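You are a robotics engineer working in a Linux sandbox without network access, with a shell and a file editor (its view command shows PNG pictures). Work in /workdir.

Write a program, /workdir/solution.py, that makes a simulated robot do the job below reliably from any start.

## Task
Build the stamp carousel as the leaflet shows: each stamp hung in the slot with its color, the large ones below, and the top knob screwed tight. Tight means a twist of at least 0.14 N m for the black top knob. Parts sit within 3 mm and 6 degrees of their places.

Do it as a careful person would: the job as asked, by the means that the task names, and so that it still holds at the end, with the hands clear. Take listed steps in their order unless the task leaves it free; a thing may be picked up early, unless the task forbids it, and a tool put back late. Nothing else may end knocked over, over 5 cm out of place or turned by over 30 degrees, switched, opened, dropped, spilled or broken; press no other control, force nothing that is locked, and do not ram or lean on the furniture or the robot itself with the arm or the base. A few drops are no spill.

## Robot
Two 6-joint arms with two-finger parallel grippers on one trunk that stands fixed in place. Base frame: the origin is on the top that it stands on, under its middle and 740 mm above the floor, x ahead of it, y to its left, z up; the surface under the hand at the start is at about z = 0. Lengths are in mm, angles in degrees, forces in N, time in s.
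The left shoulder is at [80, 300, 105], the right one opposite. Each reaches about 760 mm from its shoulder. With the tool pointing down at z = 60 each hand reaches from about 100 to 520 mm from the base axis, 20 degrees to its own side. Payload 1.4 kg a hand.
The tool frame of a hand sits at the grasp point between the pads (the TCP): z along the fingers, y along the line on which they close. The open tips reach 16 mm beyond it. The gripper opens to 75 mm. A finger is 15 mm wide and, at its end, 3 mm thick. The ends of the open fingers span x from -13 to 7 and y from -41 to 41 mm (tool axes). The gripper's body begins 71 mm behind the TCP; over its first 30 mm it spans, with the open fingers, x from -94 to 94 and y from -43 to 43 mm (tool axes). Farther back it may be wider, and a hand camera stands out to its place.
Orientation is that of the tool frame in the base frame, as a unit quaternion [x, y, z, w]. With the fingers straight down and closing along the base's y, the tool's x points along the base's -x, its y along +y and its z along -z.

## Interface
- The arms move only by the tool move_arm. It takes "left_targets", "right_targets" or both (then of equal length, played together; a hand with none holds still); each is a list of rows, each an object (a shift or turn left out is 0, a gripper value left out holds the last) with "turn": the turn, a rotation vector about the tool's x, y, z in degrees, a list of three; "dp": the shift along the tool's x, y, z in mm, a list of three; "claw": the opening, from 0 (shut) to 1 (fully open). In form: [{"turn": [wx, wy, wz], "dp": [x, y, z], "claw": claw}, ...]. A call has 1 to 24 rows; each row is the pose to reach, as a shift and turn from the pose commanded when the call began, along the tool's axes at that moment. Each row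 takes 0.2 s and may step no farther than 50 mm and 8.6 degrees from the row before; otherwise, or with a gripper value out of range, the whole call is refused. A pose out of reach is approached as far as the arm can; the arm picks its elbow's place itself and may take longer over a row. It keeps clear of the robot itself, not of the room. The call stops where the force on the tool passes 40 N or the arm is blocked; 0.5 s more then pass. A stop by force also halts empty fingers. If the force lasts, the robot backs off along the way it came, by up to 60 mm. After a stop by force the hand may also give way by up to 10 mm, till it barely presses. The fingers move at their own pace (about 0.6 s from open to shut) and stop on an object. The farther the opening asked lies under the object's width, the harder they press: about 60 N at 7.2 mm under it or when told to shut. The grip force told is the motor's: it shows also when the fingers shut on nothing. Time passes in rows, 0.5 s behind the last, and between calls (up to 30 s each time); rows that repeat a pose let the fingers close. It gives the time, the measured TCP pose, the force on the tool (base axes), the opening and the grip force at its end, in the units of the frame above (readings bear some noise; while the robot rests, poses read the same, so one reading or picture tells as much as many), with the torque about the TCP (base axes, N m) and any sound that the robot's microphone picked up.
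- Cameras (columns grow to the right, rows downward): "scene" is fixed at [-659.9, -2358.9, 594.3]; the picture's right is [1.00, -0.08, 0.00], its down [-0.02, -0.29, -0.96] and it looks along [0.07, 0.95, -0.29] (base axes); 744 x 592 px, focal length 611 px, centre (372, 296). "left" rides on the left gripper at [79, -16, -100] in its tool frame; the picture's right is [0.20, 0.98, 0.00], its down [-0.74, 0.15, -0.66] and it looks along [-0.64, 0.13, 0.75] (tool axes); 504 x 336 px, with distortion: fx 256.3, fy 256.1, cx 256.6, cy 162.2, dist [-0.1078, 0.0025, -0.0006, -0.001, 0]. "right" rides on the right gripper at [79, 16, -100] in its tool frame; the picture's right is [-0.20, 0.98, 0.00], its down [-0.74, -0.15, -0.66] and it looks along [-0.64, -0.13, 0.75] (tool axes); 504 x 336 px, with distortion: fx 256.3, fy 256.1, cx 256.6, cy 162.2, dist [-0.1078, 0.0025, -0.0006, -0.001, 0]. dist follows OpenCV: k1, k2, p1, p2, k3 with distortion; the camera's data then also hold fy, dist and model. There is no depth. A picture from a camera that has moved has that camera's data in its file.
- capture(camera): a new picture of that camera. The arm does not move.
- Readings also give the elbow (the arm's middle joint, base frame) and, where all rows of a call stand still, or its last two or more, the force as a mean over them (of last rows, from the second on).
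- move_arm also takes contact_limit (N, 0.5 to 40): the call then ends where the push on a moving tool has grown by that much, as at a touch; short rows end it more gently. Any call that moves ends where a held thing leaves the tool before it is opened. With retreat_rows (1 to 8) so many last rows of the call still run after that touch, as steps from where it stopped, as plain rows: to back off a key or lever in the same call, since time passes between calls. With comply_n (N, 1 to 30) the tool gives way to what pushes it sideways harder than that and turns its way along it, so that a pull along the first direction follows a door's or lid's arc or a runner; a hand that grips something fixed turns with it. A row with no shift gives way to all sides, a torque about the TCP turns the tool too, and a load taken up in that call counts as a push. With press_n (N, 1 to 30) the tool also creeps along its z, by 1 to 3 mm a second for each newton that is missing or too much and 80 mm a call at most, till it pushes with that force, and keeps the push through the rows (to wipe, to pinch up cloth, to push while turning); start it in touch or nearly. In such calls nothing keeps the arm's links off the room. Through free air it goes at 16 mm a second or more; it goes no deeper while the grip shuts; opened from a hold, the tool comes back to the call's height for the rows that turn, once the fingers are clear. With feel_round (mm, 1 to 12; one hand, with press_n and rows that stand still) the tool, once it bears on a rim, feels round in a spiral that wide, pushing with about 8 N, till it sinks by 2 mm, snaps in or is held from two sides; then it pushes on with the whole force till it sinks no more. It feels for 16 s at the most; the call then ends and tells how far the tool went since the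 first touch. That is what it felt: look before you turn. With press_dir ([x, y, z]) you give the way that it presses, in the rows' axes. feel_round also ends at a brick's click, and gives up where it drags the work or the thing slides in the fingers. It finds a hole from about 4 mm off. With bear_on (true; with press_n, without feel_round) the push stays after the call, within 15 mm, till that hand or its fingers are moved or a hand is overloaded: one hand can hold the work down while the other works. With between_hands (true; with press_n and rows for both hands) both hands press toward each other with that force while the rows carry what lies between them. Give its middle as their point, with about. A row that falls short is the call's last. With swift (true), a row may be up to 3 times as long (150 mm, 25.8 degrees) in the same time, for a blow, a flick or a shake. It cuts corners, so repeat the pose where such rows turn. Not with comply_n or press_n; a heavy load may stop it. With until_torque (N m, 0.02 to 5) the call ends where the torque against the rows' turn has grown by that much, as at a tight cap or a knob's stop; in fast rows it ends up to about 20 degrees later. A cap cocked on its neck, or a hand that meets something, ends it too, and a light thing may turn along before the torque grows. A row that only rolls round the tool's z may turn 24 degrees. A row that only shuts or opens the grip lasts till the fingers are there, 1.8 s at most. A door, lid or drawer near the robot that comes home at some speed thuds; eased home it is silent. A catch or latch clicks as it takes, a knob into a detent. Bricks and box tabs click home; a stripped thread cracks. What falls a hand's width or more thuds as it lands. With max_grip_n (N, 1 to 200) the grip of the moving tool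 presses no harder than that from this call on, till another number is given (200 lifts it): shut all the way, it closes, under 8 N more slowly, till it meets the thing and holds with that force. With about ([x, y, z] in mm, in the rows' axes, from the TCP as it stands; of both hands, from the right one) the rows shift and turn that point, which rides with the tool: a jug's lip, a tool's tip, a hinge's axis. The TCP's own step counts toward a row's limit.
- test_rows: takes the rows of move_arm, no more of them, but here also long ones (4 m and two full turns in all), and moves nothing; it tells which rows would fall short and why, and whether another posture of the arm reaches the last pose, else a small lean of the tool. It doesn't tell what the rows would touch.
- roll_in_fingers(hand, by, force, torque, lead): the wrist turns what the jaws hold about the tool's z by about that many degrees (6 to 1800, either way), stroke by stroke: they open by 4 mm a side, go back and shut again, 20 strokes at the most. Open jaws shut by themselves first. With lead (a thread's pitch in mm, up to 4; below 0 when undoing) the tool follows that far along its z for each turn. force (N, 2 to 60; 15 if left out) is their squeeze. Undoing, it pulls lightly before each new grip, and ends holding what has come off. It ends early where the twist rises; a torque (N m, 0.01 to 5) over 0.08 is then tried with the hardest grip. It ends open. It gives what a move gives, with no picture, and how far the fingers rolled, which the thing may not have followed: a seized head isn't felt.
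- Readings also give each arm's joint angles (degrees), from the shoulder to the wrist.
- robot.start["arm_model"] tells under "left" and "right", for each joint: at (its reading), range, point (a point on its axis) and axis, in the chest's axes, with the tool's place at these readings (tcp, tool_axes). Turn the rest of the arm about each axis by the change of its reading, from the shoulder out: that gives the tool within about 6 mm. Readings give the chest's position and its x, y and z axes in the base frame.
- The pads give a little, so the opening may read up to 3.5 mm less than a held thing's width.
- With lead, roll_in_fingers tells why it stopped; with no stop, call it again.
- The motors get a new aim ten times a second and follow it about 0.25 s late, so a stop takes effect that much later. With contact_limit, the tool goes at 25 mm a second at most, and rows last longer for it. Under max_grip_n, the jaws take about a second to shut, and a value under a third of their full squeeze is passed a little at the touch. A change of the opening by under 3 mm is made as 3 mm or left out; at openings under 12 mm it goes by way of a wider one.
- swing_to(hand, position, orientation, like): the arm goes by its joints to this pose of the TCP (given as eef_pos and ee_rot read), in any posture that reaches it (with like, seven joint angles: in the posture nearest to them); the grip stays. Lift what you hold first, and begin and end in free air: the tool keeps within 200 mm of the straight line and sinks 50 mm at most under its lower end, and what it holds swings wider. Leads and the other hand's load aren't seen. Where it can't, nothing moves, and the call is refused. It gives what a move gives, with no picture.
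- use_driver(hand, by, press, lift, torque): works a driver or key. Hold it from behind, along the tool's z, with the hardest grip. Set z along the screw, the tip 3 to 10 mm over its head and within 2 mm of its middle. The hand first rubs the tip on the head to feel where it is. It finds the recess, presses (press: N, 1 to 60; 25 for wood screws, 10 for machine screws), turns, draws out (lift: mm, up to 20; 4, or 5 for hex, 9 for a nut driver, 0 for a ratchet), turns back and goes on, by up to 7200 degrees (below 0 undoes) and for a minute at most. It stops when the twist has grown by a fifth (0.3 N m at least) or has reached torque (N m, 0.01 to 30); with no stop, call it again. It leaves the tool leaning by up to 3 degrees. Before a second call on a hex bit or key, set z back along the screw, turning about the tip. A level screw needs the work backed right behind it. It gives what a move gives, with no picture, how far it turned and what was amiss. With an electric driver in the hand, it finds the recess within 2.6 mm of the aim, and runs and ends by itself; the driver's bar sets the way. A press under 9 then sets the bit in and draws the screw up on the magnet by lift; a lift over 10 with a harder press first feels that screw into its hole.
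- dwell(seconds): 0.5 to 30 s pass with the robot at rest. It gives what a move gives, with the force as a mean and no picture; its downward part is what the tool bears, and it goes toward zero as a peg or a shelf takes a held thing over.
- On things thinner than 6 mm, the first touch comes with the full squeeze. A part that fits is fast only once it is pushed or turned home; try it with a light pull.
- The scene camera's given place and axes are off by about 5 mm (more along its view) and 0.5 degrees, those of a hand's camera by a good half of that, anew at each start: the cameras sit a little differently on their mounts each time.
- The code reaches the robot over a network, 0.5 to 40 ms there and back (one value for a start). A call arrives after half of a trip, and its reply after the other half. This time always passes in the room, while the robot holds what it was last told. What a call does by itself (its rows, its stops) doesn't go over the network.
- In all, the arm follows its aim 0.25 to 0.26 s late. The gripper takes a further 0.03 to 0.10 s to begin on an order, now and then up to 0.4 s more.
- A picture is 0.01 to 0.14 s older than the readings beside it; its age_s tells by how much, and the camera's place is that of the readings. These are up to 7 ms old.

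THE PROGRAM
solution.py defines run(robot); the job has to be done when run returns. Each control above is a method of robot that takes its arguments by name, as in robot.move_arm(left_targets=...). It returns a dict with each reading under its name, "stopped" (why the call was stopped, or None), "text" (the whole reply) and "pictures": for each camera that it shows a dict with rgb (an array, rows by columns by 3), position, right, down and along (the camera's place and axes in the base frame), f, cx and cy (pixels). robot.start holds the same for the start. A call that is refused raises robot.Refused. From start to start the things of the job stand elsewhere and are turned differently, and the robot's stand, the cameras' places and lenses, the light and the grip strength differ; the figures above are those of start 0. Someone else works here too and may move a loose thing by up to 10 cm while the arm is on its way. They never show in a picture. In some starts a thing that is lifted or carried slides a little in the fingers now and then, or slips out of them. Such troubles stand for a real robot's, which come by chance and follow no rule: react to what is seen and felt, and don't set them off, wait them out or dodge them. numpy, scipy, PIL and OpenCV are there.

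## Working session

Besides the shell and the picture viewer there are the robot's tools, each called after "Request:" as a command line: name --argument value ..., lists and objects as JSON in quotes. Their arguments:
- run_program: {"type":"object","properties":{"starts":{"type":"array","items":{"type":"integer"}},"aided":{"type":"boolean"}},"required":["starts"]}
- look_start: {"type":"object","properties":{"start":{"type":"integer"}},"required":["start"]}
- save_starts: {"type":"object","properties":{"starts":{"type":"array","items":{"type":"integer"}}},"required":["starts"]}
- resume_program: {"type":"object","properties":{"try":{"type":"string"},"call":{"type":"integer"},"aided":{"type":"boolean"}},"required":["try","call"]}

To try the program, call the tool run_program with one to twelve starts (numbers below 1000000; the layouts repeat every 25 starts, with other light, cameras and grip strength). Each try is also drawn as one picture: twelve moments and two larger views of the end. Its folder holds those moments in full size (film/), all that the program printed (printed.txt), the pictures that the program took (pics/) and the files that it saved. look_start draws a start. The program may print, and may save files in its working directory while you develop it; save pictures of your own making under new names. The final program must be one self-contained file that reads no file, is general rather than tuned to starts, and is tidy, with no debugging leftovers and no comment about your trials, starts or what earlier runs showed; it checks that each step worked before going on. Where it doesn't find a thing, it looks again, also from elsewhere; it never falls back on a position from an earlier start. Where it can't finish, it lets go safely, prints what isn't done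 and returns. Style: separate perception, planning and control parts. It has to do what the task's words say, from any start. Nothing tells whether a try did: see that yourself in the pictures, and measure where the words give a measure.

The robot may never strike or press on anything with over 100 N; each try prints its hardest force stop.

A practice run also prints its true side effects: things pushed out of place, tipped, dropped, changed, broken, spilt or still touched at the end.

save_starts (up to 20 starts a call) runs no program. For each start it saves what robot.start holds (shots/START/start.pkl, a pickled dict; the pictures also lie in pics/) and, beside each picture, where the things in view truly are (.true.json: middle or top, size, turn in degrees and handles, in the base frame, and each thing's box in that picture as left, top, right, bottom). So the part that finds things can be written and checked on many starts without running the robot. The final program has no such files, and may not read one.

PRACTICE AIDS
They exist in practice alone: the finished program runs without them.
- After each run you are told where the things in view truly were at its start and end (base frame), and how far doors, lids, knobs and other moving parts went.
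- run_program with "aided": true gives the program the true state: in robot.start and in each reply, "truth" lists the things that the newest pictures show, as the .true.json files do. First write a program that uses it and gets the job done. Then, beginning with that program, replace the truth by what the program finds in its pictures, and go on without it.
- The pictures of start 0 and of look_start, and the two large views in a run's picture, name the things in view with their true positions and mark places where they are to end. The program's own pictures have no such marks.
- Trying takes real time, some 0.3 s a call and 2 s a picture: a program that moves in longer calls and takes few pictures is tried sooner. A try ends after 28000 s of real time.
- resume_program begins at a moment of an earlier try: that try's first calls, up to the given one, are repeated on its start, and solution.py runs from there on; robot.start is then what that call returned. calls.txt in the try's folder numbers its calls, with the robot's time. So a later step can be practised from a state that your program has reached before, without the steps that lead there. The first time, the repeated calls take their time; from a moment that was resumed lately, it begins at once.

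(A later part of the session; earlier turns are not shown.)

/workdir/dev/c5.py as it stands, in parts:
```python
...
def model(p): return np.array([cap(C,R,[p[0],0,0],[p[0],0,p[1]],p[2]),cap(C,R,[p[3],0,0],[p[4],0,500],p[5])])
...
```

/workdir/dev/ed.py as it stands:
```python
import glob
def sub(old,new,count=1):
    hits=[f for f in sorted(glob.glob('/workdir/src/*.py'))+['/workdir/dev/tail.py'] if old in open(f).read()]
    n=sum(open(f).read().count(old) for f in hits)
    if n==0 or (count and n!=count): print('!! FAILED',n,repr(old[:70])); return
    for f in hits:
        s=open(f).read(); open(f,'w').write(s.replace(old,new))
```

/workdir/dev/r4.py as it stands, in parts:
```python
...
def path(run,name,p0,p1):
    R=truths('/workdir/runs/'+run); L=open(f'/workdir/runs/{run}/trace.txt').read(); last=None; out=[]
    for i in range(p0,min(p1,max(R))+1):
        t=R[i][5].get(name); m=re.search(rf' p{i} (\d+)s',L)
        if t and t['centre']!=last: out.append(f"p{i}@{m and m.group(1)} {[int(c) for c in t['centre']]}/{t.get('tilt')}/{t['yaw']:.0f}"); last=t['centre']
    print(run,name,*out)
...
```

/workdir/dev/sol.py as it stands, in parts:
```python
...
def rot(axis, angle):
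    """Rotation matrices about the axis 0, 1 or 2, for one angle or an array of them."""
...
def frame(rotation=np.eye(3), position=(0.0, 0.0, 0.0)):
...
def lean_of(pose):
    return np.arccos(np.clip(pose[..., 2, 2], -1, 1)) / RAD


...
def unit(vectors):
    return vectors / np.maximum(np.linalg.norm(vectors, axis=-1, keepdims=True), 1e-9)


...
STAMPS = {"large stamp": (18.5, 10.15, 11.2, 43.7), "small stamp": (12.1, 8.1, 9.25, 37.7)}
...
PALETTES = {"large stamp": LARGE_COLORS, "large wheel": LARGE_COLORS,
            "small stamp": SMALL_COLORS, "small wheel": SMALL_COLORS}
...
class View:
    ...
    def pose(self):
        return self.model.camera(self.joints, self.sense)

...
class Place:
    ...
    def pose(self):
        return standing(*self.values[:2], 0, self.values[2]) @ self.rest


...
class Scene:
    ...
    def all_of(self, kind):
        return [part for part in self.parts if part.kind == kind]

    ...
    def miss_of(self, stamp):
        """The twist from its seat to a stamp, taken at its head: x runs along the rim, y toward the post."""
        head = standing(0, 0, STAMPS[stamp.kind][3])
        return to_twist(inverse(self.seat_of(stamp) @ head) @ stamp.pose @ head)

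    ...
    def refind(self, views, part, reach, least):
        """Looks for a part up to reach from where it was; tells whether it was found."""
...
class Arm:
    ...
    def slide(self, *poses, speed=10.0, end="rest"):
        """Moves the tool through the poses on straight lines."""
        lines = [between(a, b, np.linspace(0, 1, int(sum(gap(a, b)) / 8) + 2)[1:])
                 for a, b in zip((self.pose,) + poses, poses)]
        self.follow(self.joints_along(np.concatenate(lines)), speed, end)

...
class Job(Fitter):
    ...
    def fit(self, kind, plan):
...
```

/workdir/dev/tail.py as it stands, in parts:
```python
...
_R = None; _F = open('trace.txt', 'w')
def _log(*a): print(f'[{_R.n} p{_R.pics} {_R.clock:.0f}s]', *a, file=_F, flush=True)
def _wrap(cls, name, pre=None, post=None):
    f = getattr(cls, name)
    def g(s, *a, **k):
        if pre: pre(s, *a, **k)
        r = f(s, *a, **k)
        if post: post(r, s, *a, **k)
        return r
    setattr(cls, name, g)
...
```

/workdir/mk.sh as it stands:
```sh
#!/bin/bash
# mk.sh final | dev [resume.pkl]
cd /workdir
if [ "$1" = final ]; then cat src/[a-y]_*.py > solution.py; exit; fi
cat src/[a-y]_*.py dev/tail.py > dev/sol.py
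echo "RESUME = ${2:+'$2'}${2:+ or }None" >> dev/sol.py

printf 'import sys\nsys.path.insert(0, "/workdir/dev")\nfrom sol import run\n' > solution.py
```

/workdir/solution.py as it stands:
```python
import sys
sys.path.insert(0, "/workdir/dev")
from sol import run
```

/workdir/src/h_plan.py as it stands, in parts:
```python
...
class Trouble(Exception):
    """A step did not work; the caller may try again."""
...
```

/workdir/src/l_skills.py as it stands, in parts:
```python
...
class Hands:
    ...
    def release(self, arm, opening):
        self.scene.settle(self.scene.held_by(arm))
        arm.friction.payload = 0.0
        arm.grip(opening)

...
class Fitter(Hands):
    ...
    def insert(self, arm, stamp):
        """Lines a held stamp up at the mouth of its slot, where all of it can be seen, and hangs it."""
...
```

View /tmp/a.png

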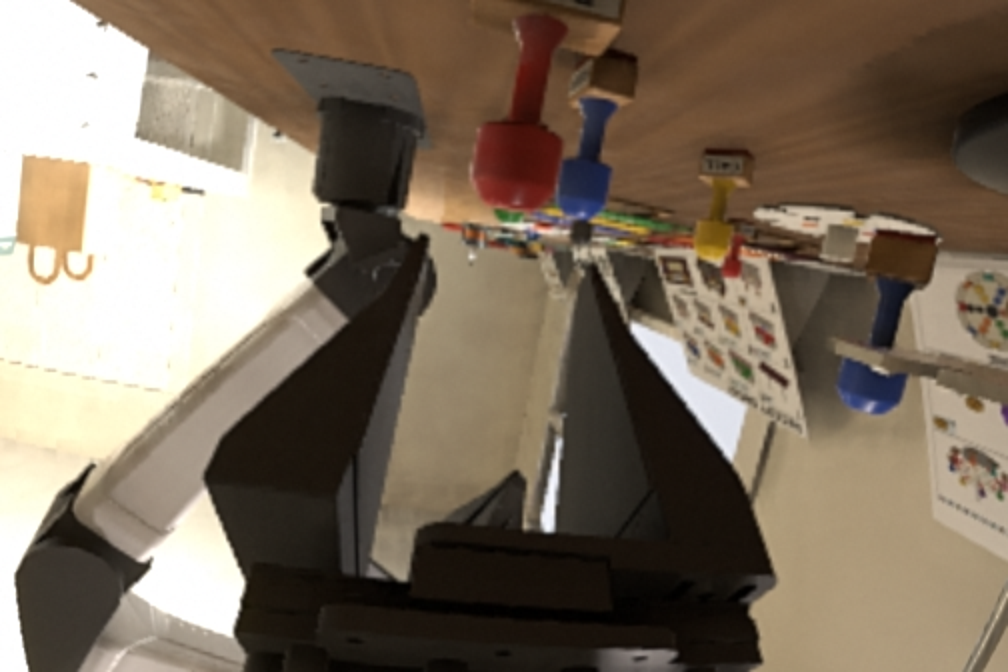

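```bash
cd /workdir; for d in runs/05[0-8]*/; do [ -f $d/trace.txt ] && grep -H "refind.*(125, 0.7) True" $d/trace.txt | sed 's/.trace.txt//; s/runs.//' | cut -c1-150; done | head -70; grep -n "def sight_quality" -A22 src/*.py
```

```text
053_start408/:[105 p39 234s]   refind small blue stamp (125, 0.7) True [-0.3 -2. ] -2 label 0.0 lean 0 0
053_start410/:[148 p44 340s]   refind large blue stamp (125, 0.7) True [-1.8  1.1] 54 label 0.0 lean 0 0
053_start417/:[99 p33 218s]   refind foot (125, 0.7) True [8.3 4.7] 1 label 0.0 lean 0 None
055_start423/:[178 p51 388s]   refind large orange stamp (125, 0.7) True [0.4 3.4] 0 label 2.5 lean 0 0
055_start428/:[163 p48 345s]   refind large purple stamp (125, 0.7) True [1.5 5.3] 138 label 0.0 lean 0 0
055_start428/:[170 p50 363s]   refind large purple stamp (125, 0.7) True [-4.9  3.8] 178 label 0.0 lean 0 0
056_start419/:[208 p60 439s]   refind large yellow stamp (125, 0.7) True [-8.3 21.9] 165 label 0.0 lean 0 0
056_start420/:[516 p136 1066s]   refind large red stamp (125, 0.7) True [ 32.2 121.9] -145 label 0.1 lean 0 89
056_start420/:[606 p156 1242s]   refind large orange stamp (125, 0.7) True [-32.5  34.5] 176 label 0.0 lean 100 101
056_start421/:[128 p41 292s]   refind large orange stamp (125, 0.7) True [-14.8  16.1] -29 label 0.4 lean 0 0
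056_start424/:[593 p152 1316s]   refind small green stamp (125, 0.7) True [ -2.6 -33.2] -7 label 0.0 lean 88 88
058_start617/:[102 p35 227s]   refind short sleeve (125, 0.7) True [-33.7  14.4] 3 label 0.0 lean 0 0
058_start622/:[285 p73 588s]   refind large teal stamp (125, 0.7) True [ 3.7 -5.1] 3 label 1.2 lean 0 0
src/f_find.py:100:def sight_quality(view, cameras, points, border=22):
src/f_find.py-101-    """How well (0 to 1) each camera pose shows each point, with the lens and mask of this view."""
src/f_find.py-102-    local = apply(inverse(cameras), points)
src/f_find.py-103-    distance = np.linalg.norm(local, axis=-1)
src/f_find.py-104-    steep = (cameras[:, None, 2, 3] - points[:, 2]) / distance
src/f_find.py-105-    shown = view.shows(view.project(local), border) & (local[..., 2] > 20)
src/f_find.py-106-    return shown * np.minimum(1, (420 / distance) ** 2) * np.clip(steep / 0.6, 0, 1)
src/f_find.py-107-
src/f_find.py-108-
src/f_find.py-109-def patch_color(view, points, least=0.99):
src/f_find.py-110-    """The median color at points of the base frame; NaN if too few of them are shown."""
src/f_find.py-111-    pixels = view.locate(points)[0]
src/f_find.py-112-    shown = view.shows(pixels)
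src/f_find.py-113-    return np.median(view.sample(pixels[shown]), 0) if shown.mean() >= least else np.full(3, np.nan)
src/f_find.py-114-
src/f_find.py-115-
src/f_find.py-116-def handle_color(view, kind, pose):
src/f_find.py-117-    radius, bottom = STAMPS[kind][2:]
src/f_find.py-118-    return patch_color(view, apply(pose, box(*[(-0.4 * radius, 0, 0.4 * radius)] * 2, (bottom + 5, bottom + 10))))
src/f_find.py-119-
src/f_find.py-120-
src/f_find.py-121-def dot_colors(view, kind, pose):
src/f_find.py-122-    """The colors of a wheel's dots, free of the cast that the white between them has."""
```

```bash
cd /workdir/dev; cat > /tmp/e1.py <<'EOF'
import sys,re; sys.path.insert(0,'/workdir/dev')
from ed import sub
sub('''        """Checks the resting parts against a new picture, and follows those that were moved."""''','''        """Checks the resting parts against a new picture, and follows those that were moved if it shows them from above."""''')
sub('''            if fit and fit.support < 0.42 and fit.samples > 40 and (part.color or part.dots or part.kind not in PALETTES):
                self.refind([view], part, 125, 0.7)''','''            gone = fit and fit.support < 0.42 and fit.samples > 40 and unit(view.pose[:3, 3] - part.centre)[2] > 0.25
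            if gone and (part.color or part.dots or part.kind not in PALETTES):
                self.refind([view], part, 125, 0.7)''')
EOF
python3 /tmp/e1.py
cat > EXP <<'EOF'
_left = {'base': 2, 'large stamp': 1, 'small stamp': 1}; _done = set()
def _let_go(s, a, part):
    rng = np.random.default_rng(_R.n); _done.add(part)
    try: a.slide(a.pose @ frame(rot(0, rng.uniform(-14, 14)) @ rot(1, rng.choice([-12, 14]))))
    except Trouble: pass
    _log('DROP', part, part.pose[:3, 3]); s.release(a, 40); raise Trouble('dropped')
def _drop2(r, s, st):
    near = min(np.linalg.norm(st.pose[:2, 3] - a.model.base[:2, 3]) for a in s.arms.values())
    if st.part.kind in STAMPS and lean_of(st.pose) < 45 and near < 150 and st.part not in _done and _left['base']:
        _left['base'] -= 1; _let_go(s, s.arms[st.hand], st.part)
_wrap(Job, 'take', None, _drop2)
def _drop3(s, a, part):
    hung = sum(p.fitted for p in s.scene.all_of(part.kind))
    if part not in _done and _left[part.kind] and hung >= 2 and s.scene.miss_of(part)[1] < -45:
        _left[part.kind] -= 1; _let_go(s, a, part)
_wrap(Job, 'insert', _drop3)
EOF
rm -f UNTIL VERBOSE; cd ..; ./mk.sh dev
```

```text
(no output)
```

Request:
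run_program --starts '[630,631,632,633,634,635,636,637,638,639,640,641]' --aided true

```text
start 630: the program ran to its end; ended at 2450 s after 1201 calls; force stops 0; side effects: none; picture: runs/062_start630/film.png
truly, at the start (base frame, mm): large stamp wheel middle [433.0, 225.0, 15.0], turned -92.0 degrees; large yellow stamp middle [353.0, 85.0, 32.0], turned -11.0 degrees; large green stamp middle [249.0, 273.0, 32.0], turned -137.0 degrees; large pink stamp middle [142.0, 271.0, 32.0], turned 175.0 degrees; large teal stamp middle [118.0, 137.0, 32.0], turned -50.0 degrees; short wooden sleeve middle [238.0, -109.0, 23.0], turned -112.0 degrees; small stamp wheel middle [419.0, -278.0, 15.0], turned -95.0 degrees; small black stamp middle [332.0, -133.0, 29.0], turned -37.0 degrees; small orange stamp middle [271.0, -167.0, 29.0], turned 105.0 degrees; small blue stamp middle [453.0, 31.0, 29.0], turned -171.0 degrees; small yellow stamp middle [98.0, -38.0, 29.0], turned -73.0 degrees; brass collar middle [473.0, -118.0, 4.0], turned 1.0 degrees; black top knob middle [218.0, -370.0, 15.0], turned -128.0 degrees; binder front cover middle [465.0, -446.0, 16.0], turned 0.0 degrees; green tab card middle [297.0, -446.0, 14.0], turned 0.0 degrees; orange tab card middle [472.0, -532.0, 14.0], turned 0.0 degrees
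truly, at the end (base frame, mm): long wooden sleeve middle [332.0, -9.0, 51.0], turned 133.0 degrees; large stamp wheel middle [332.0, -8.0, 98.0], turned -174.0 degrees; large red stamp middle [263.0, -15.0, 75.0], turned -84.0 degrees; large blue stamp middle [288.0, -62.0, 75.0], turned -34.0 degrees; large yellow stamp middle [340.0, -77.0, 75.0], turned 6.0 degrees; large purple stamp middle [386.0, -53.0, 75.0], turned 51.0 degrees; large green stamp middle [401.0, -2.0, 75.0], turned 95.0 degrees; large pink stamp middle [377.0, 45.0, 75.0], turned 141.0 degrees; large teal stamp middle [325.0, 61.0, 75.0], turned -174.0 degrees; large orange stamp middle [278.0, 36.0, 75.0], turned -129.0 degrees; small stamp wheel middle [333.0, -9.0, 173.0], turned -52.0 degrees; small black stamp middle [365.0, -50.0, 153.0], turned 38.0 degrees; small orange stamp middle [384.0, -3.0, 153.0], turned 98.0 degrees; small green stamp middle [352.0, 38.0, 153.0], turned 162.0 degrees; small red stamp middle [301.0, 31.0, 153.0], turned -142.0 degrees; small blue stamp middle [282.0, -16.0, 153.0], turned -84.0 degrees
Trying again: dropped.
Trying again: the hand would come too near the robot's body.
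Trying again: the hand would come too near the robot's body.
Trying again: dropped.
Trying again: dropped.
Trying again: the fingers missed the small yellow stamp.
The carousel is built and its knob is tight.
VERDICT !brass collar [ 121. -297. -188.] !black top knob [-114.  -362.  -196.5] 0/0.0/bl0 -2/-0.5/bl4 5/-0.3/bl1 -1/-0.7/gr4 0/-0.8/re3 4/-1.3/gr2 0/-0.6/te6 -1/0.0/ye5 0/0.3/pu3 0/-0.6/or1 0/-0.5/pi5 0/-0.6/re0 0/-0.5/ye2 0/-0.3/or7
calls 1201 pics 252 clock 2450 real 1987 cpu 264

start 631: the program ran to its end; ended at 2683 s after 1272 calls; force stops 0; side effects: none; picture: runs/062_start631/film.png
truly, at the start (base frame, mm): long wooden sleeve middle [389.0, -147.0, 33.0], turned -24.0 degrees; large stamp wheel middle [454.0, 260.0, 15.0], turned -80.0 degrees; large red stamp middle [286.0, 144.0, 32.0], turned 24.0 degrees; large blue stamp middle [277.0, 347.0, 32.0], turned 88.0 degrees; large yellow stamp middle [214.0, 419.0, 32.0], turned -128.0 degrees; large purple stamp middle [188.0, 199.0, 32.0], turned 134.0 degrees; large green stamp middle [417.0, 412.0, 32.0], turned 13.0 degrees; large pink stamp middle [180.0, 258.0, 32.0], turned 84.0 degrees; large teal stamp middle [152.0, 417.0, 32.0], turned -136.0 degrees; large orange stamp middle [215.0, 81.0, 32.0], turned -63.0 degrees; short wooden sleeve middle [460.0, 92.0, 23.0], turned 71.0 degrees; small stamp wheel middle [454.0, -294.0, 15.0], turned -5.0 degrees; small orange stamp middle [486.0, -47.0, 29.0], turned -144.0 degrees; small red stamp middle [279.0, -108.0, 29.0], turned 112.0 degrees; small blue stamp middle [159.0, -49.0, 29.0], turned -54.0 degrees; small yellow stamp middle [340.0, -104.0, 29.0], turned -54.0 degrees
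truly, at the end (base frame, mm): large stamp wheel middle [335.0, -12.0, 98.0], turned 160.0 degrees; large red stamp middle [270.0, 12.0, 75.0], turned -110.0 degrees; large blue stamp middle [273.0, -41.0, 75.0], turned -65.0 degrees; large yellow stamp middle [312.0, -78.0, 75.0], turned -20.0 degrees; large purple stamp middle [366.0, -75.0, 75.0], turned 25.0 degrees; large green stamp middle [400.0, -35.0, 75.0], turned 71.0 degrees; large teal stamp middle [359.0, 54.0, 75.0], turned 159.0 degrees; large orange stamp middle [305.0, 51.0, 75.0], turned -153.0 degrees; small stamp wheel middle [335.0, -12.0, 173.0], turned -50.0 degrees; small black stamp middle [368.0, -51.0, 153.0], turned 40.0 degrees; small orange stamp middle [387.0, -3.0, 153.0], turned 99.0 degrees; small green stamp middle [354.0, 37.0, 153.0], turned 162.0 degrees; small red stamp middle [303.0, 28.0, 153.0], turned -142.0 degrees; small blue stamp middle [285.0, -21.0, 153.0], turned -80.0 degrees; small yellow stamp middle [318.0, -60.0, 153.0], turned -20.0 degrees; brass collar middle [335.0, -11.0, 192.0], turned -169.0 degrees
Trying again: dropped.
Trying again: dropped.
Trying again: dropped.
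Trying again: the small blue stamp is not where it was.
Trying again: the small blue stamp is not where it was.
Trying again: the small blue stamp is not where it was.
Trying again: dropped.
The carousel is built and its knob is tight.
VERDICT ?black top knob 2/0.6/gr2 0/0.2/pu3 0/-0.9/bl0 0/-1.6/bl1 -2/-0.8/re3 0/-0.7/re0 1/-1.1/gr4 1/0.3/pi5 -1/0.8/or1 0/-1.2/bl4 -1/0.2/te6 0/-1.1/ye5 0/-0.1/ye2 2/-0.2/or7
calls 1272 pics 288 clock 2683 real 2206 cpu 332

start 632: the program ran to its end; ended at 2173 s after 1072 calls; force stops 0; side effects: none; picture: runs/062_start632/film.png
truly, at the start (base frame, mm): long wooden sleeve middle [513.0, 421.0, 33.0], turned 117.0 degrees; large stamp wheel middle [407.0, 865.0, 15.0], turned 88.0 degrees; large red stamp middle [365.0, 667.0, 32.0], turned -15.0 degrees; large blue stamp middle [156.0, 401.0, 32.0], turned 75.0 degrees; large yellow stamp middle [218.0, 611.0, 32.0], turned -89.0 degrees; large purple stamp middle [67.0, 616.0, 32.0], turned 124.0 degrees; large green stamp middle [72.0, 744.0, 32.0], turned -13.0 degrees; large pink stamp middle [285.0, 593.0, 32.0], turned -148.0 degrees; large teal stamp middle [365.0, 540.0, 32.0], turned -120.0 degrees; large orange stamp middle [215.0, 475.0, 32.0], turned 100.0 degrees; short wooden sleeve middle [431.0, 680.0, 23.0], turned -49.0 degrees; small stamp wheel middle [328.0, 275.0, 15.0], turned -89.0 degrees; small black stamp middle [153.0, 179.0, 29.0], turned -65.0 degrees; small orange stamp middle [359.0, 140.0, 29.0], turned -162.0 degrees; small green stamp middle [190.0, 319.0, 29.0], turned -11.0 degrees; small red stamp middle [510.0, 377.0, 29.0], turned 81.0 degrees
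truly, at the end (base frame, mm): large stamp wheel middle [331.0, 434.0, 98.0], turned -103.0 degrees; large red stamp middle [315.0, 367.0, 75.0], turned -13.0 degrees; large yellow stamp middle [399.0, 418.0, 75.0], turned 76.0 degrees; large teal stamp middle [263.0, 451.0, 75.0], turned -103.0 degrees; large orange stamp middle [271.0, 398.0, 75.0], turned -56.0 degrees; small stamp wheel middle [332.0, 435.0, 173.0], turned -174.0 degrees; small black stamp middle [281.0, 430.0, 153.0], turned -85.0 degrees; small orange stamp middle [310.0, 388.0, 153.0], turned -24.0 degrees; small green stamp middle [362.0, 393.0, 153.0], turned 35.0 degrees; small red stamp middle [383.0, 439.0, 153.0], turned 96.0 degrees; small blue stamp middle [352.0, 482.0, 153.0], turned 155.0 degrees; small yellow stamp middle [302.0, 476.0, 153.0], turned -145.0 degrees; brass collar middle [332.0, 435.0, 192.0], turned -30.0 degrees; black top knob middle [331.0, 435.0, 212.0], turned 50.0 degrees; binder back board middle [325.0, -326.0, 41.0], turned -90.0 degrees; carousel foot middle [331.0, 435.0, 104.0], turned -97.0 degrees
Trying again: the fingers did not get round the large wheel.
Trying again: dropped.
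Trying again: dropped.
Trying again: the small black stamp faces another way.
Trying again: no hand can do the next step.
Trying again: dropped.
Trying again: no hand can do the next step.
Trying again: dropped.
Trying again: the small red stamp is not where it was.
Not done: large blue stamp not fitted.
VERDICT ?brass collar ?black top knob 0/-0.9/pu3 -1/-0.4/gr2 -1/-0.9/bl4 !large blue stamp 56/169.8/bl7 2/-0.0/or7 -1/-0.9/pi5 0/-0.8/re3 0/-0.1/or1 -1/-1.2/ye5 0/-1.1/re0 -1/-0.1/ye2 0/-0.4/gr4 -1/-0.8/bl0 0/0.1/te6
calls 1072 pics 228 clock 2173 real 1662 cpu 164

start 633: the program ran to its end; ended at 2317 s after 1125 calls; force stops 0; side effects: none; picture: runs/062_start633/film.png
truly, at the start (base frame, mm): long wooden sleeve middle [210.0, 156.0, 33.0], turned -41.0 degrees; large stamp wheel middle [400.0, 468.0, 15.0], turned -177.0 degrees; large red stamp middle [243.0, 463.0, 32.0], turned 2.0 degrees; large blue stamp middle [273.0, 337.0, 32.0], turned -170.0 degrees; large yellow stamp middle [470.0, 602.0, 32.0], turned -23.0 degrees; large purple stamp middle [145.0, 485.0, 32.0], turned -161.0 degrees; large green stamp middle [54.0, 443.0, 32.0], turned -92.0 degrees; large pink stamp middle [325.0, 692.0, 32.0], turned 55.0 degrees; large orange stamp middle [267.0, 661.0, 32.0], turned 78.0 degrees; short wooden sleeve middle [468.0, 70.0, 23.0], turned 87.0 degrees; small stamp wheel middle [516.0, -58.0, 15.0], turned 90.0 degrees; small black stamp middle [119.0, -51.0, 29.0], turned 16.0 degrees; small green stamp middle [319.0, 41.0, 29.0], turned -93.0 degrees; small red stamp middle [340.0, -83.0, 29.0], turned 122.0 degrees; small blue stamp middle [262.0, 40.0, 29.0], turned 97.0 degrees; small yellow stamp middle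 [320.0, -21.0, 29.0], turned 111.0 degrees
truly, at the end (base frame, mm): long wooden sleeve middle [334.0, 241.0, 51.0], turned -13.0 degrees; large stamp wheel middle [333.0, 241.0, 98.0], turned -73.0 degrees; large red stamp middle [354.0, 175.0, 75.0], turned 17.0 degrees; large blue stamp middle [394.0, 209.0, 75.0], turned 62.0 degrees; large pink stamp middle [272.0, 274.0, 75.0], turned -120.0 degrees; large teal stamp middle [267.0, 221.0, 75.0], turned -75.0 degrees; large orange stamp middle [300.0, 180.0, 75.0], turned -26.0 degrees; small stamp wheel middle [333.0, 240.0, 173.0], turned 173.0 degrees; small black stamp middle [282.0, 246.0, 153.0], turned -93.0 degrees; small orange stamp middle [301.0, 200.0, 153.0], turned -37.0 degrees; small green stamp middle [353.0, 194.0, 153.0], turned 21.0 degrees; small red stamp middle [383.0, 234.0, 153.0], turned 84.0 degrees; small blue stamp middle [364.0, 281.0, 153.0], turned 144.0 degrees; small yellow stamp middle [312.0, 287.0, 153.0], turned -157.0 degrees; brass collar middle [333.0, 240.0, 192.0], turned 138.0 degrees; black top knob middle [333.0, 241.0, 212.0], turned -38.0 degrees
Trying again: dropped.
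Trying again: the hand would come too near the robot's body.
Trying again: dropped.
Trying again: dropped.
Trying again: the fingers missed the small orange stamp.
Trying again: the small orange stamp is not where it was.
Trying again: the small blue stamp faces another way.
Trying again: the small blue stamp faces another way.
The carousel is built and its knob is tight.
VERDICT ?brass collar ?black top knob 4/-0.6/bl0 1/-0.6/bl4 1/-1.6/re3 0/-0.7/re0 0/-1.0/gr4 0/-1.1/bl1 -2/-1.8/gr2 2/-0.6/or7 -2/-0.6/pi5 0/-0.8/or1 0/-0.5/ye5 0/-0.7/ye2 -2/-1.0/te6 -2/-0.2/pu3
calls 1125 pics 239 clock 2317 real 1919 cpu 209

start 634: the program ran to its end; ended at 2314 s after 1119 calls; force stops 0; side effects: none; picture: runs/062_start634/film.png
truly, at the start (base frame, mm): long wooden sleeve middle [463.0, 63.0, 33.0], turned -177.0 degrees; large stamp wheel middle [411.0, 439.0, 15.0], turned -10.0 degrees; large red stamp middle [449.0, 238.0, 32.0], turned 23.0 degrees; large blue stamp middle [203.0, 539.0, 32.0], turned 123.0 degrees; large yellow stamp middle [248.0, -16.0, 32.0], turned -12.0 degrees; large purple stamp middle [79.0, 426.0, 32.0], turned -159.0 degrees; large green stamp middle [180.0, 175.0, 32.0], turned 136.0 degrees; large teal stamp middle [310.0, 275.0, 32.0], turned 110.0 degrees; large orange stamp middle [174.0, 270.0, 32.0], turned 80.0 degrees; short wooden sleeve middle [378.0, 50.0, 23.0], turned 96.0 degrees; small stamp wheel middle [429.0, -57.0, 15.0], turned 89.0 degrees; small black stamp middle [371.0, -194.0, 29.0], turned 82.0 degrees; small orange stamp middle [205.0, -220.0, 29.0], turned 44.0 degrees; small green stamp middle [52.0, -83.0, 29.0], turned 123.0 degrees; small red stamp middle [183.0, -84.0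, 29.0], turned 157.0 degrees; small blue stamp middle [274.0, -143.0, 29.0], turned -118.0 degrees
truly, at the end (base frame, mm): long wooden sleeve middle [334.0, 142.0, 51.0], turned 176.0 degrees; large stamp wheel middle [334.0, 141.0, 98.0], turned 177.0 degrees; large red stamp middle [265.0, 145.0, 75.0], turned -92.0 degrees; large blue stamp middle [282.0, 94.0, 75.0], turned -47.0 degrees; large yellow stamp middle [329.0, 72.0, 75.0], turned -4.0 degrees; large purple stamp middle [381.0, 89.0, 75.0], turned 41.0 degrees; large green stamp middle [403.0, 136.0, 75.0], turned 85.0 degrees; large teal stamp middle [338.0, 210.0, 75.0], turned 176.0 degrees; large orange stamp middle [287.0, 192.0, 75.0], turned -139.0 degrees; small stamp wheel middle [334.0, 142.0, 173.0], turned -3.0 degrees; small black stamp middle [385.0, 139.0, 153.0], turned 88.0 degrees; small orange stamp middle [362.0, 184.0, 153.0], turned 147.0 degrees; small green stamp middle [311.0, 188.0, 153.0], turned -152.0 degrees; small red stamp middle [283.0, 145.0, 153.0], turned -93.0 degrees; small blue stamp middle [306.0, 99.0, 153.0], turned -32.0 degrees; small yellow stamp middle [357.0, 97.0, 153.0], turned 25.0 degrees
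Trying again: dropped.
Trying again: dropped.
Trying again: dropped.
Trying again: the hand would come too near the robot's body.
Trying again: the hand would come too near the robot's body.
Trying again: the hand would come too near the robot's body.
Trying again: dropped.
The carousel is built and its knob is tight.
VERDICT !brass collar [-181. -147. -188.] !black top knob [-173.   -61.  -196.5] 1/-0.9/bl0 1/-0.9/re0 1/-0.6/gr2 -1/-0.9/te6 -1/-0.8/ye2 -2/-0.8/gr4 -2/-1.5/ye5 1/-0.7/bl4 -1/-0.6/or7 -1/0.1/pu3 1/0.1/bl1 0/-0.9/re3 0/-1.5/or1 0/-0.7/pi5
calls 1119 pics 239 clock 2314 real 1812 cpu 196

start 635: the program ran to its end; ended at 2674 s after 1256 calls; force stops 1, the hardest at 40 N; side effects: none; picture: runs/062_start635/film.png
truly, at the start (base frame, mm): long wooden sleeve middle [427.0, 232.0, 33.0], turned 104.0 degrees; large stamp wheel middle [435.0, 431.0, 15.0], turned -94.0 degrees; large red stamp middle [306.0, 565.0, 32.0], turned 132.0 degrees; large blue stamp middle [296.0, 285.0, 32.0], turned -37.0 degrees; large yellow stamp middle [370.0, 244.0, 32.0], turned 126.0 degrees; large green stamp middle [216.0, 392.0, 32.0], turned -71.0 degrees; large pink stamp middle [274.0, 483.0, 32.0], turned 143.0 degrees; large teal stamp middle [299.0, 369.0, 32.0], turned -70.0 degrees; large orange stamp middle [59.0, 452.0, 32.0], turned 104.0 degrees; short wooden sleeve middle [465.0, 178.0, 23.0], turned -73.0 degrees; small stamp wheel middle [398.0, -55.0, 15.0], turned 131.0 degrees; small orange stamp middle [175.0, 131.0, 29.0], turned -146.0 degrees; small green stamp middle [258.0, -202.0, 29.0], turned 176.0 degrees; small red stamp middle [225.0, 156.0, 29.0], turned -12.0 degrees; small blue stamp middle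 [227.0, 86.0, 29.0], turned -99.0 degrees; small yellow stamp middle [444.0, 277.0, 29.0], turned 133.0 degrees
truly, at the end (base frame, mm): large stamp wheel middle [335.0, 141.0, 98.0], turned -36.0 degrees; large red stamp middle [392.0, 101.0, 75.0], turned 55.0 degrees; large blue stamp middle [405.0, 153.0, 75.0], turned 99.0 degrees; large purple stamp middle [116.0, 299.0, 11.0], turned -25.0 degrees; large green stamp middle [279.0, 181.0, 75.0], turned -127.0 degrees; large teal stamp middle [295.0, 85.0, 75.0], turned -34.0 degrees; large orange stamp middle [346.0, 72.0, 75.0], turned 9.0 degrees; short wooden sleeve middle [335.0, 141.0, 136.0], turned -40.0 degrees; small stamp wheel middle [334.0, 141.0, 173.0], turned 45.0 degrees; small black stamp middle [371.0, 177.0, 153.0], turned 135.0 degrees; small orange stamp middle [297.0, 106.0, 153.0], turned -45.0 degrees; small green stamp middle [285.0, 154.0, 153.0], turned -105.0 degrees; small red stamp middle [321.0, 191.0, 153.0], turned -166.0 degrees; small blue stamp middle [348.0, 92.0, 153.0], turned 13.0 degrees; small yellow stamp middle [384.0, 127.0, 153.0], turned 75.0 degrees; brass collar middle [335.0, 141.0, 192.0], turned -149.0 degrees
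Trying again: dropped.
Trying again: dropped.
Trying again: dropped.
Trying again: stopped in row 16 (left hand): the force on the tool passed its limit at 40 N (the readings are from after the stop); the commanded pose is now the measured one.
Trying again: no hand can do the next step.
Trying again: no hand can do the next step.
Trying again: the small orange stamp is not where it was.
Trying again: stopped in row 24 (left hand): the held thing left the tool; the commanded pose is now the measured one.
Trying again: dropped.
Trying again: the small blue stamp is not where it was.
Trying again: the small blue stamp is not where it was.
Trying again: stopped in row 6 (right hand): the held thing left the tool; the commanded pose is now the measured one.
Not done: large purple stamp not fitted.
VERDICT !brass collar [-192.  -88. -188.] ?black top knob 1/-0.4/re0 2/-1.2/te6 0/1.0/bl1 0/-0.1/ye5 -1/-1.2/gr4 1/-0.9/pi5 0/-1.3/gr2 -1/-0.3/re1 -2/-1.0/bl4 0/-0.4/bl0 !large purple stamp 101/200.0/pu4 0/-1.1/or3 0/-0.1/or7 0/-0.6/ye2
calls 1256 pics 270 clock 2674 real 2077 cpu 267

start 636: the program ran to its end; ended at 2430 s after 1169 calls; force stops 0; side effects: none; picture: runs/062_start636/film.png
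truly, at the start (base frame, mm): long wooden sleeve middle [504.0, -325.0, 33.0], turned 65.0 degrees; large stamp wheel middle [421.0, 55.0, 15.0], turned -50.0 degrees; large yellow stamp middle [205.0, 153.0, 32.0], turned -178.0 degrees; large purple stamp middle [339.0, 261.0, 32.0], turned 158.0 degrees; large green stamp middle [410.0, 248.0, 32.0], turned -102.0 degrees; large pink stamp middle [65.0, -153.0, 32.0], turned 63.0 degrees; large teal stamp middle [229.0, 264.0, 32.0], turned 41.0 degrees; large orange stamp middle [169.0, -183.0, 32.0], turned -150.0 degrees; short wooden sleeve middle [360.0, -290.0, 23.0], turned -120.0 degrees; small stamp wheel middle [422.0, -456.0, 15.0], turned -175.0 degrees; small black stamp middle [158.0, -392.0, 29.0], turned 109.0 degrees; small orange stamp middle [264.0, -371.0, 29.0], turned -71.0 degrees; small green stamp middle [233.0, -187.0, 29.0], turned 92.0 degrees; small red stamp middle [132.0, -324.0, 29.0], turned -164.0 degrees; small blue stamp middle [230.0, -51.0, 29.0], turned 34.0 degrees; small yellow stamp middle [272.0, -279.0, 29.0], turned -169.0 degrees
truly, at the end (base frame, mm): long wooden sleeve middle [333.0, -160.0, 51.0], turned 76.0 degrees; large stamp wheel middle [333.0, -160.0, 98.0], turned -179.0 degrees; large red stamp middle [262.0, -161.0, 75.0], turned -90.0 degrees; large blue stamp middle [284.0, -209.0, 75.0], turned -44.0 degrees; large yellow stamp middle [334.0, -231.0, 75.0], turned 2.0 degrees; large purple stamp middle [383.0, -208.0, 75.0], turned 47.0 degrees; large green stamp middle [402.0, -159.0, 75.0], turned 91.0 degrees; large teal stamp middle [332.0, -90.0, 75.0], turned -180.0 degrees; large orange stamp middle [283.0, -112.0, 75.0], turned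 -134.0 degrees; short wooden sleeve middle [333.0, -159.0, 136.0], turned -127.0 degrees; small stamp wheel middle [333.0, -159.0, 173.0], turned 100.0 degrees; small black stamp middle [119.0, -334.0, 11.0], turned -62.0 degrees; small orange stamp middle [285.0, -143.0, 153.0], turned -109.0 degrees; small green stamp middle [294.0, -192.0, 153.0], turned -49.0 degrees; small red stamp middle [342.0, -210.0, 153.0], turned 10.0 degrees; small blue stamp middle [381.0, -178.0, 153.0], turned 71.0 degrees
Trying again: stopped in row 6 (right hand): the held thing left the tool; the commanded pose is now the measured one.
Trying again: dropped.
Trying again: the large teal stamp is not where it was.
Trying again: dropped.
Trying again: dropped.
Trying again: the small green stamp is not where it was.
Trying again: dropped.
Trying again: no hand can do the next step.
Trying again: no hand can do the next step.
Not done: small black stamp not fitted.
VERDICT !brass collar [ 105.   32. -188.] ?black top knob 0/-0.7/or7 1/-0.9/gr2 1/-0.4/bl4 0/-0.2/re3 !small black stamp -12/224.4/bl2 -1/1.0/re0 -1/0.0/te6 0/-0.7/bl1 0/-1.0/gr4 1/1.0/ye2 !large pink stamp 7/-1.4/pi5 1/-0.7/pu3 1/-1.4/or1 -1/-0.1/ye5
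calls 1169 pics 258 clock 2430 real 1924 cpu 241

start 637: the program ran to its end; ended at 2497 s after 1244 calls; force stops 0; side effects: none; picture: runs/062_start637/film.png
truly, at the start (base frame, mm): long wooden sleeve middle [500.0, 153.0, 33.0], turned 14.0 degrees; large stamp wheel middle [356.0, 382.0, 15.0], turned -5.0 degrees; large red stamp middle [235.0, 226.0, 32.0], turned -107.0 degrees; large blue stamp middle [120.0, 466.0, 32.0], turned -4.0 degrees; large yellow stamp middle [149.0, 32.0, 32.0], turned -24.0 degrees; large purple stamp middle [165.0, 317.0, 32.0], turned -8.0 degrees; large green stamp middle [212.0, 420.0, 32.0], turned -94.0 degrees; large pink stamp middle [269.0, 563.0, 32.0], turned 17.0 degrees; large teal stamp middle [141.0, 527.0, 32.0], turned 36.0 degrees; large orange stamp middle [454.0, 37.0, 32.0], turned -57.0 degrees; short wooden sleeve middle [299.0, 236.0, 23.0], turned -169.0 degrees; small stamp wheel middle [414.0, -107.0, 15.0], turned -130.0 degrees; small orange stamp middle [213.0, 151.0, 29.0], turned -104.0 degrees; small green stamp middle [215.0, 78.0, 29.0], turned 29.0 degrees; small red stamp middle [207.0, 7.0, 29.0], turned 117.0 degrees; small blue stamp middle [97.0, -149.0, 29.0], turned 74.0 degrees
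truly, at the end (base frame, mm): large stamp wheel middle [335.0, 140.0, 98.0], turned -93.0 degrees; large red stamp middle [333.0, 71.0, 75.0], turned -1.0 degrees; large blue stamp middle [381.0, 89.0, 75.0], turned 42.0 degrees; large green stamp middle [339.0, 209.0, 75.0], turned 177.0 degrees; large pink stamp middle [289.0, 192.0, 75.0], turned -137.0 degrees; large teal stamp middle [266.0, 144.0, 75.0], turned -95.0 degrees; large orange stamp middle [284.0, 93.0, 75.0], turned -48.0 degrees; small stamp wheel middle [334.0, 141.0, 173.0], turned 174.0 degrees; small black stamp middle [283.0, 147.0, 153.0], turned -95.0 degrees; small orange stamp middle [236.0, 150.0, 29.0], turned -94.0 degrees; small green stamp middle [355.0, 94.0, 153.0], turned 25.0 degrees; small red stamp middle [386.0, 136.0, 153.0], turned 83.0 degrees; small blue stamp middle [363.0, 183.0, 153.0], turned 144.0 degrees; small yellow stamp middle [313.0, 187.0, 153.0], turned -156.0 degrees; brass collar middle [334.0, 140.0, 192.0], turned 65.0 degrees; black top knob middle [334.0, 141.0, 212.0], turned 29.0 degrees
Trying again: dropped.
Trying again: stopped in row 5 (left hand): the held thing left the tool; the commanded pose is now the measured one.
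Trying again: stopped in row 6 (left hand): the held thing left the tool; the commanded pose is now the measured one.
Trying again: dropped.
Trying again: dropped.
Trying again: dropped.
Trying again: the hand would come too near the robot's body.
Trying again: the hand would come too near the robot's body.
Trying again: the hand would come too near the robot's body.
Trying again: the hand would come too near the robot's body.
Trying again: the hand would come too near the robot's body.
Trying again: the small yellow stamp is not where it was.
Trying again: no hand can do the next step.
Trying again: the fingers missed the small yellow stamp.
Trying again: the small yellow stamp is not where it was.
Trying again: no hand can do the next step.
Not done: small orange stamp not fitted.
VERDICT !brass collar [-108.  337. -188.] ?black top knob 1/-0.5/gr2 0/-0.6/pu3 2/-1.0/re0 -2/-0.9/te6 -1/0.2/re3 0/-1.3/bl1 0/-0.6/or7 !small orange stamp 2/46.4/or0 1/0.1/ye2 0/-0.9/gr4 1/-0.6/bl0 !small yellow stamp -109/291.9/ye1 1/-0.6/pi5 0/-0.7/bl4
calls 1244 pics 242 clock 2497 real 1946 cpu 249

start 638: the program ran to its end; ended at 2392 s after 1159 calls; force stops 0; side effects: none; picture: runs/062_start638/film.png
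truly, at the start (base frame, mm): long wooden sleeve middle [503.0, 43.0, 33.0], turned -139.0 degrees; large stamp wheel middle [451.0, 404.0, 15.0], turned -133.0 degrees; large red stamp middle [270.0, 259.0, 32.0], turned -5.0 degrees; large blue stamp middle [166.0, 293.0, 32.0], turned 101.0 degrees; large purple stamp middle [241.0, 494.0, 32.0], turned -119.0 degrees; large green stamp middle [137.0, -9.0, 32.0], turned 123.0 degrees; large teal stamp middle [458.0, 181.0, 32.0], turned 101.0 degrees; large orange stamp middle [314.0, 196.0, 32.0], turned 44.0 degrees; short wooden sleeve middle [423.0, 12.0, 23.0], turned -9.0 degrees; small stamp wheel middle [405.0, -244.0, 15.0], turned -102.0 degrees; small orange stamp middle [270.0, -135.0, 29.0], turned 145.0 degrees; small green stamp middle [200.0, -214.0, 29.0], turned 107.0 degrees; small red stamp middle [276.0, -66.0, 29.0], turned 84.0 degrees; small blue stamp middle [136.0, 49.0, 29.0], turned -154.0 degrees; small yellow stamp middle [56.0, -56.0, 29.0], turned 7.0 degrees; brass collar middle [338.0, -108.0, 4.0], turned 112.0 degrees
truly, at the end (base frame, mm): long wooden sleeve middle [335.0, 43.0, 51.0], turned -154.0 degrees; large stamp wheel middle [335.0, 44.0, 98.0], turned 140.0 degrees; large red stamp middle [281.0, 88.0, 75.0], turned -132.0 degrees; large blue stamp middle [265.0, 37.0, 75.0], turned -85.0 degrees; large yellow stamp middle [290.0, -9.0, 75.0], turned -39.0 degrees; large purple stamp middle [341.0, -25.0, 75.0], turned 5.0 degrees; large green stamp middle [388.0, -1.0, 75.0], turned 51.0 degrees; large pink stamp middle [404.0, 50.0, 75.0], turned 96.0 degrees; large orange stamp middle [329.0, 113.0, 75.0], turned -174.0 degrees; short wooden sleeve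 middle [335.0, 43.0, 136.0], turned 65.0 degrees; small stamp wheel middle [334.0, 43.0, 173.0], turned 24.0 degrees; small black stamp middle [381.0, 64.0, 153.0], turned 116.0 degrees; small orange stamp middle [286.0, 22.0, 153.0], turned -66.0 degrees; small green stamp middle [292.0, 73.0, 153.0], turned -125.0 degrees; small red stamp middle [338.0, 94.0, 153.0], turned 175.0 degrees; small blue stamp middle [330.0, -8.0, 153.0], turned -4.0 degrees
Trying again: dropped.
Trying again: dropped.
Trying again: the large blue stamp is not where it was.
Trying again: the small wheel is not where it was.
Trying again: dropped.
Trying again: the small orange stamp is not where it was.
Trying again: the small red stamp is not where it was.
Trying again: the small yellow stamp faces another way.
The carousel is built and its knob is tight.
VERDICT !brass collar [   3. -152. -188.] ?black top knob 1/-0.8/re1 0/0.3/bl1 0/-0.5/te6 2/-0.8/bl4 1/-0.5/gr4 0/0.4/or3 1/-0.4/gr2 -2/-0.3/re0 2/-0.5/bl0 -2/-0.4/ye5 1/-0.7/pi5 1/-0.7/or7 0/-0.7/pu3 1/-0.5/ye2
calls 1159 pics 250 clock 2392 real 1959 cpu 247

start 639: the program ran to its end; ended at 3370 s after 1545 calls; force stops 0; side effects: none; picture: runs/062_start639/film.png
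truly, at the start (base frame, mm): long wooden sleeve middle [246.0, 126.0, 33.0], turned -109.0 degrees; large stamp wheel middle [391.0, 299.0, 15.0], turned -47.0 degrees; large red stamp middle [218.0, 245.0, 32.0], turned -170.0 degrees; large blue stamp middle [214.0, 506.0, 32.0], turned 30.0 degrees; large yellow stamp middle [165.0, 146.0, 32.0], turned -77.0 degrees; large purple stamp middle [121.0, 71.0, 32.0], turned 108.0 degrees; large orange stamp middle [442.0, 127.0, 32.0], turned -86.0 degrees; short wooden sleeve middle [212.0, -263.0, 23.0], turned -20.0 degrees; small stamp wheel middle [394.0, -192.0, 15.0], turned -32.0 degrees; small orange stamp middle [207.0, -202.0, 29.0], turned 172.0 degrees; small green stamp middle [159.0, -319.0, 29.0], turned 121.0 degrees; small red stamp middle [152.0, 14.0, 29.0], turned -111.0 degrees; small blue stamp middle [518.0, 32.0, 29.0], turned -141.0 degrees; small yellow stamp middle [267.0, -296.0, 29.0], turned -171.0 degrees; black top knob middle [448.0, 28.0, 15.0], turned -45.0 degrees; binder front cover middle [465.0, -396.0, 16.0], turned 0.0 degrees
truly, at the end (base frame, mm): long wooden sleeve middle [334.0, 40.0, 51.0], turned -172.0 degrees; large stamp wheel middle [333.0, 41.0, 98.0], turned 28.0 degrees; large red stamp middle [394.0, 73.0, 75.0], turned 117.0 degrees; large blue stamp middle [354.0, 108.0, 75.0], turned 164.0 degrees; large yellow stamp middle [300.0, 102.0, 75.0], turned -152.0 degrees; large purple stamp middle [267.0, 62.0, 75.0], turned -107.0 degrees; large green stamp middle [272.0, 9.0, 75.0], turned -64.0 degrees; large pink stamp middle [312.0, -25.0, 75.0], turned -19.0 degrees; large teal stamp middle [365.0, -21.0, 75.0], turned 27.0 degrees; large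 orange stamp middle [399.0, 20.0, 75.0], turned 74.0 degrees; short wooden sleeve middle [334.0, 40.0, 136.0], turned 51.0 degrees; small stamp wheel middle [333.0, 41.0, 173.0], turned -45.0 degrees; small black stamp middle [165.0, -286.0, 9.0], turned 118.0 degrees; small orange stamp middle [383.0, 54.0, 153.0], turned 106.0 degrees; small green stamp middle [346.0, 91.0, 153.0], turned 165.0 degrees; small red stamp middle [297.0, 77.0, 153.0], turned -136.0 degrees
gain: the hand would come too near the robot's body.
Trying again: the hand would come too near the robot's body.
Trying again: the hand would come too near the robot's body.
Trying again: the hand would come too near the robot's body.
Trying again: the hand would come too near the robot's body.
Trying again: dropped.
Trying again: the hand would come too near the robot's body.
Trying again: the hand would come too near the robot's body.
Trying again: the hand would come too near the robot's body.
Trying again: the hand would come too near the robot's body.
Trying again: the hand would come too near the robot's body.
Trying again: the hand would come too near the robot's body.
Trying again: the hand would come too near the robot's body.
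Trying again: the hand would come too near the robot's body.
Trying again: the hand would come too near the robot's body.
Trying again: the hand would come too near the robot's body.
Trying again: the hand would come too near the robot's body.
Trying again: the hand would come too near the robot's body.
Trying again: the hand would come too near the robot's body.
Trying again: the hand would come too near the robot's body.
Trying again: the hand would come too near the robot's body.
Trying again: the hand would come too near the robot's body.
Trying again: the hand would come too near the robot's body.
Trying again: the hand would come too near the robot's body.
Trying again: the hand would come too near the robot's body.
Trying again: the hand would come too near the robot's body.
Trying again: the hand would come too near the robot's body.
Trying again: the hand would come too near the robot's body.
Trying again: the hand would come too near the robot's body.
Trying again: the hand would come too near the robot's body.
Trying again: the hand would come too near the robot's body.
Trying again: the hand would come too near the robot's body.
Trying again: the hand would come too near the robot's body.
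Trying again: the hand would come too near the robot's body.
Trying again: the hand would come too near the robot's body.
Trying again: the hand would come too near the robot's body.
Not done: small black stamp not fitted.
VERDICT !brass collar [ -74. -162. -188.] !black top knob [-188.   -90.  -196.5] 1/0.2/bl1 -1/-1.1/re0 0/-0.3/gr2 -2/-0.7/pi5 2/-1.3/bl4 -2/-1.1/gr4 !small black stamp 133/315.6/bl5 1/-0.7/or7 -1/-0.2/te6 0/-0.7/pu3 -1/-1.1/re3 0/-0.6/ye2 1/-0.3/or1 0/-0.8/ye5
calls 1545 pics 295 clock 3370 real 2607 cpu 513

start 640: the program ran to its end; ended at 1876 s after 922 calls; force stops 0; side effects: none; picture: runs/062_start640/film.png
truly, at the start (base frame, mm): long wooden sleeve middle [428.0, 232.0, 33.0], turned -110.0 degrees; large stamp wheel middle [424.0, 383.0, 15.0], turned -69.0 degrees; large red stamp middle [423.0, 534.0, 32.0], turned 167.0 degrees; large blue stamp middle [180.0, 438.0, 32.0], turned -118.0 degrees; large yellow stamp middle [121.0, 129.0, 32.0], turned 168.0 degrees; large green stamp middle [283.0, 534.0, 32.0], turned 177.0 degrees; large pink stamp middle [237.0, 73.0, 32.0], turned 76.0 degrees; large orange stamp middle [470.0, 109.0, 32.0], turned -166.0 degrees; short wooden sleeve middle [484.0, 175.0, 23.0], turned 96.0 degrees; small stamp wheel middle [448.0, -123.0, 15.0], turned 84.0 degrees; small black stamp middle [90.0, -134.0, 29.0], turned 169.0 degrees; small orange stamp middle [187.0, 110.0, 29.0], turned 141.0 degrees; small green stamp middle [170.0, 165.0, 29.0], turned -3.0 degrees; small red stamp middle [388.0, 4.0, 29.0], turned -105.0 degrees; small blue stamp middle [196.0, -169.0, 29.0], turned 168.0 degrees; small yellow stamp middle [118.0, 11.0, 29.0], turned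 21.0 degrees
truly, at the end (base frame, mm): long wooden sleeve middle [334.0, 141.0, 51.0], turned -123.0 degrees; large stamp wheel middle [334.0, 141.0, 98.0], turned -37.0 degrees; large red stamp middle [390.0, 98.0, 75.0], turned 52.0 degrees; large blue stamp middle [403.0, 149.0, 75.0], turned 98.0 degrees; large purple stamp middle [325.0, 210.0, 75.0], turned -171.0 degrees; large green stamp middle [279.0, 184.0, 75.0], turned -127.0 degrees; large pink stamp middle [266.0, 131.0, 75.0], turned -81.0 degrees; large teal stamp middle [292.0, 86.0, 75.0], turned -38.0 degrees; large orange stamp middle [344.0, 73.0, 75.0], turned 7.0 degrees; small stamp wheel middle [334.0, 141.0, 173.0], turned 72.0 degrees; small black stamp middle [349.0, 190.0, 153.0], turned 163.0 degrees; small orange stamp middle [300.0, 179.0, 153.0], turned -138.0 degrees; small green stamp middle [284.0, 131.0, 153.0], turned -79.0 degrees; small red stamp middle [318.0, 92.0, 153.0], turned -17.0 degrees; small blue stamp middle [369.0, 103.0, 153.0], turned 42.0 degrees; small yellow stamp middle [384.0, 152.0, 153.0], turned 103.0 degrees
Trying again: dropped.
Trying again: the place is not free.
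Trying again: the place is not free.
Trying again: the large purple stamp faces another way.
Trying again: the large purple stamp faces another way.
Trying again: dropped.
The carousel is built and its knob is tight.
VERDICT ?brass collar ?black top knob -1/-1.3/or7 -1/-0.8/te6 0/-0.2/gr4 1/-0.5/re3 -1/-1.0/gr2 -1/0.6/re0 1/-1.3/pi5 0/-0.5/bl1 0/-1.0/or1 -1/-0.6/ye2 0/-0.3/bl4 1/-0.4/pu3 1/-0.8/bl0 !small yellow stamp 147/304.2/ye1
calls 922 pics 195 clock 1876 real 1492 cpu 141

start 641: the program ran to its end; ended at 2647 s after 1262 calls; force stops 0; side effects: none; picture: runs/062_start641/film.png
truly, at the start (base frame, mm): long wooden sleeve middle [422.0, 130.0, 33.0], turned 171.0 degrees; large stamp wheel middle [409.0, 291.0, 15.0], turned -81.0 degrees; large red stamp middle [214.0, 41.0, 32.0], turned -37.0 degrees; large blue stamp middle [275.0, 475.0, 32.0], turned 84.0 degrees; large yellow stamp middle [150.0, 178.0, 32.0], turned -46.0 degrees; large purple stamp middle [220.0, 480.0, 32.0], turned -61.0 degrees; large green stamp middle [122.0, 124.0, 32.0], turned -13.0 degrees; large pink stamp middle [224.0, 285.0, 32.0], turned 130.0 degrees; large teal stamp middle [137.0, -20.0, 32.0], turned 90.0 degrees; large orange stamp middle [270.0, 399.0, 32.0], turned -53.0 degrees; short wooden sleeve middle [518.0, 91.0, 23.0], turned -111.0 degrees; small stamp wheel middle [418.0, -193.0, 15.0], turned 70.0 degrees; small orange stamp middle [369.0, -61.0, 29.0], turned -50.0 degrees; small green stamp middle [465.0, -18.0, 29.0], turned -164.0 degrees; small red stamp middle [223.0, -135.0, 29.0], turned -173.0 degrees; small blue stamp middle [142.0, -90.0, 29.0], turned 4.0 degrees
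truly, at the end (base frame, mm): large stamp wheel middle [335.0, 43.0, 98.0], turned -124.0 degrees; large red stamp middle [298.0, -15.0, 75.0], turned -34.0 degrees; large blue stamp middle [350.0, -25.0, 75.0], turned 10.0 degrees; large purple stamp middle [404.0, 56.0, 75.0], turned 101.0 degrees; large pink stamp middle [322.0, 111.0, 75.0], turned -169.0 degrees; large teal stamp middle [278.0, 81.0, 75.0], turned -123.0 degrees; small stamp wheel middle [335.0, 44.0, 173.0], turned 2.0 degrees; small orange stamp middle [359.0, 89.0, 153.0], turned 151.0 degrees; small green stamp middle [307.0, 87.0, 153.0], turned -148.0 degrees; small red stamp middle [283.0, 42.0, 153.0], turned -90.0 degrees; small blue stamp middle [311.0, -1.0, 153.0], turned -28.0 degrees; small yellow stamp middle [362.0, 0.0, 153.0], turned 32.0 degrees; brass collar middle [335.0, 43.0, 192.0], turned 34.0 degrees; black top knob middle [335.0, 43.0, 212.0], turned 24.0 degrees; green tab card middle [297.0, -396.0, 14.0], turned 0.0 degrees; yellow tab card middle [297.0, -482.0, 14.0], turned 0.0 degrees
Trying again: dropped.
Trying again: dropped.
Trying again: no hand can do the next step.
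Trying again: no hand can do the next step.
Trying again: dropped.
Trying again: the small black stamp faces another way.
Not done: large yellow stamp not fitted.
VERDICT ?black top knob -2/0.0/re3 0/-0.7/gr2 -2/-0.7/gr4 0/0.2/pu3 0/-0.8/pi5 0/-0.4/ye5 1/-1.5/te6 -1/-1.0/or1 0/-1.0/bl4 0/-0.9/or7 !large yellow stamp -146/239.1/ye6 0/-1.0/bl0 -1/-0.4/bl1 0/-1.2/re0
calls 1262 pics 268 clock 2646 real 2070 cpu 254
```

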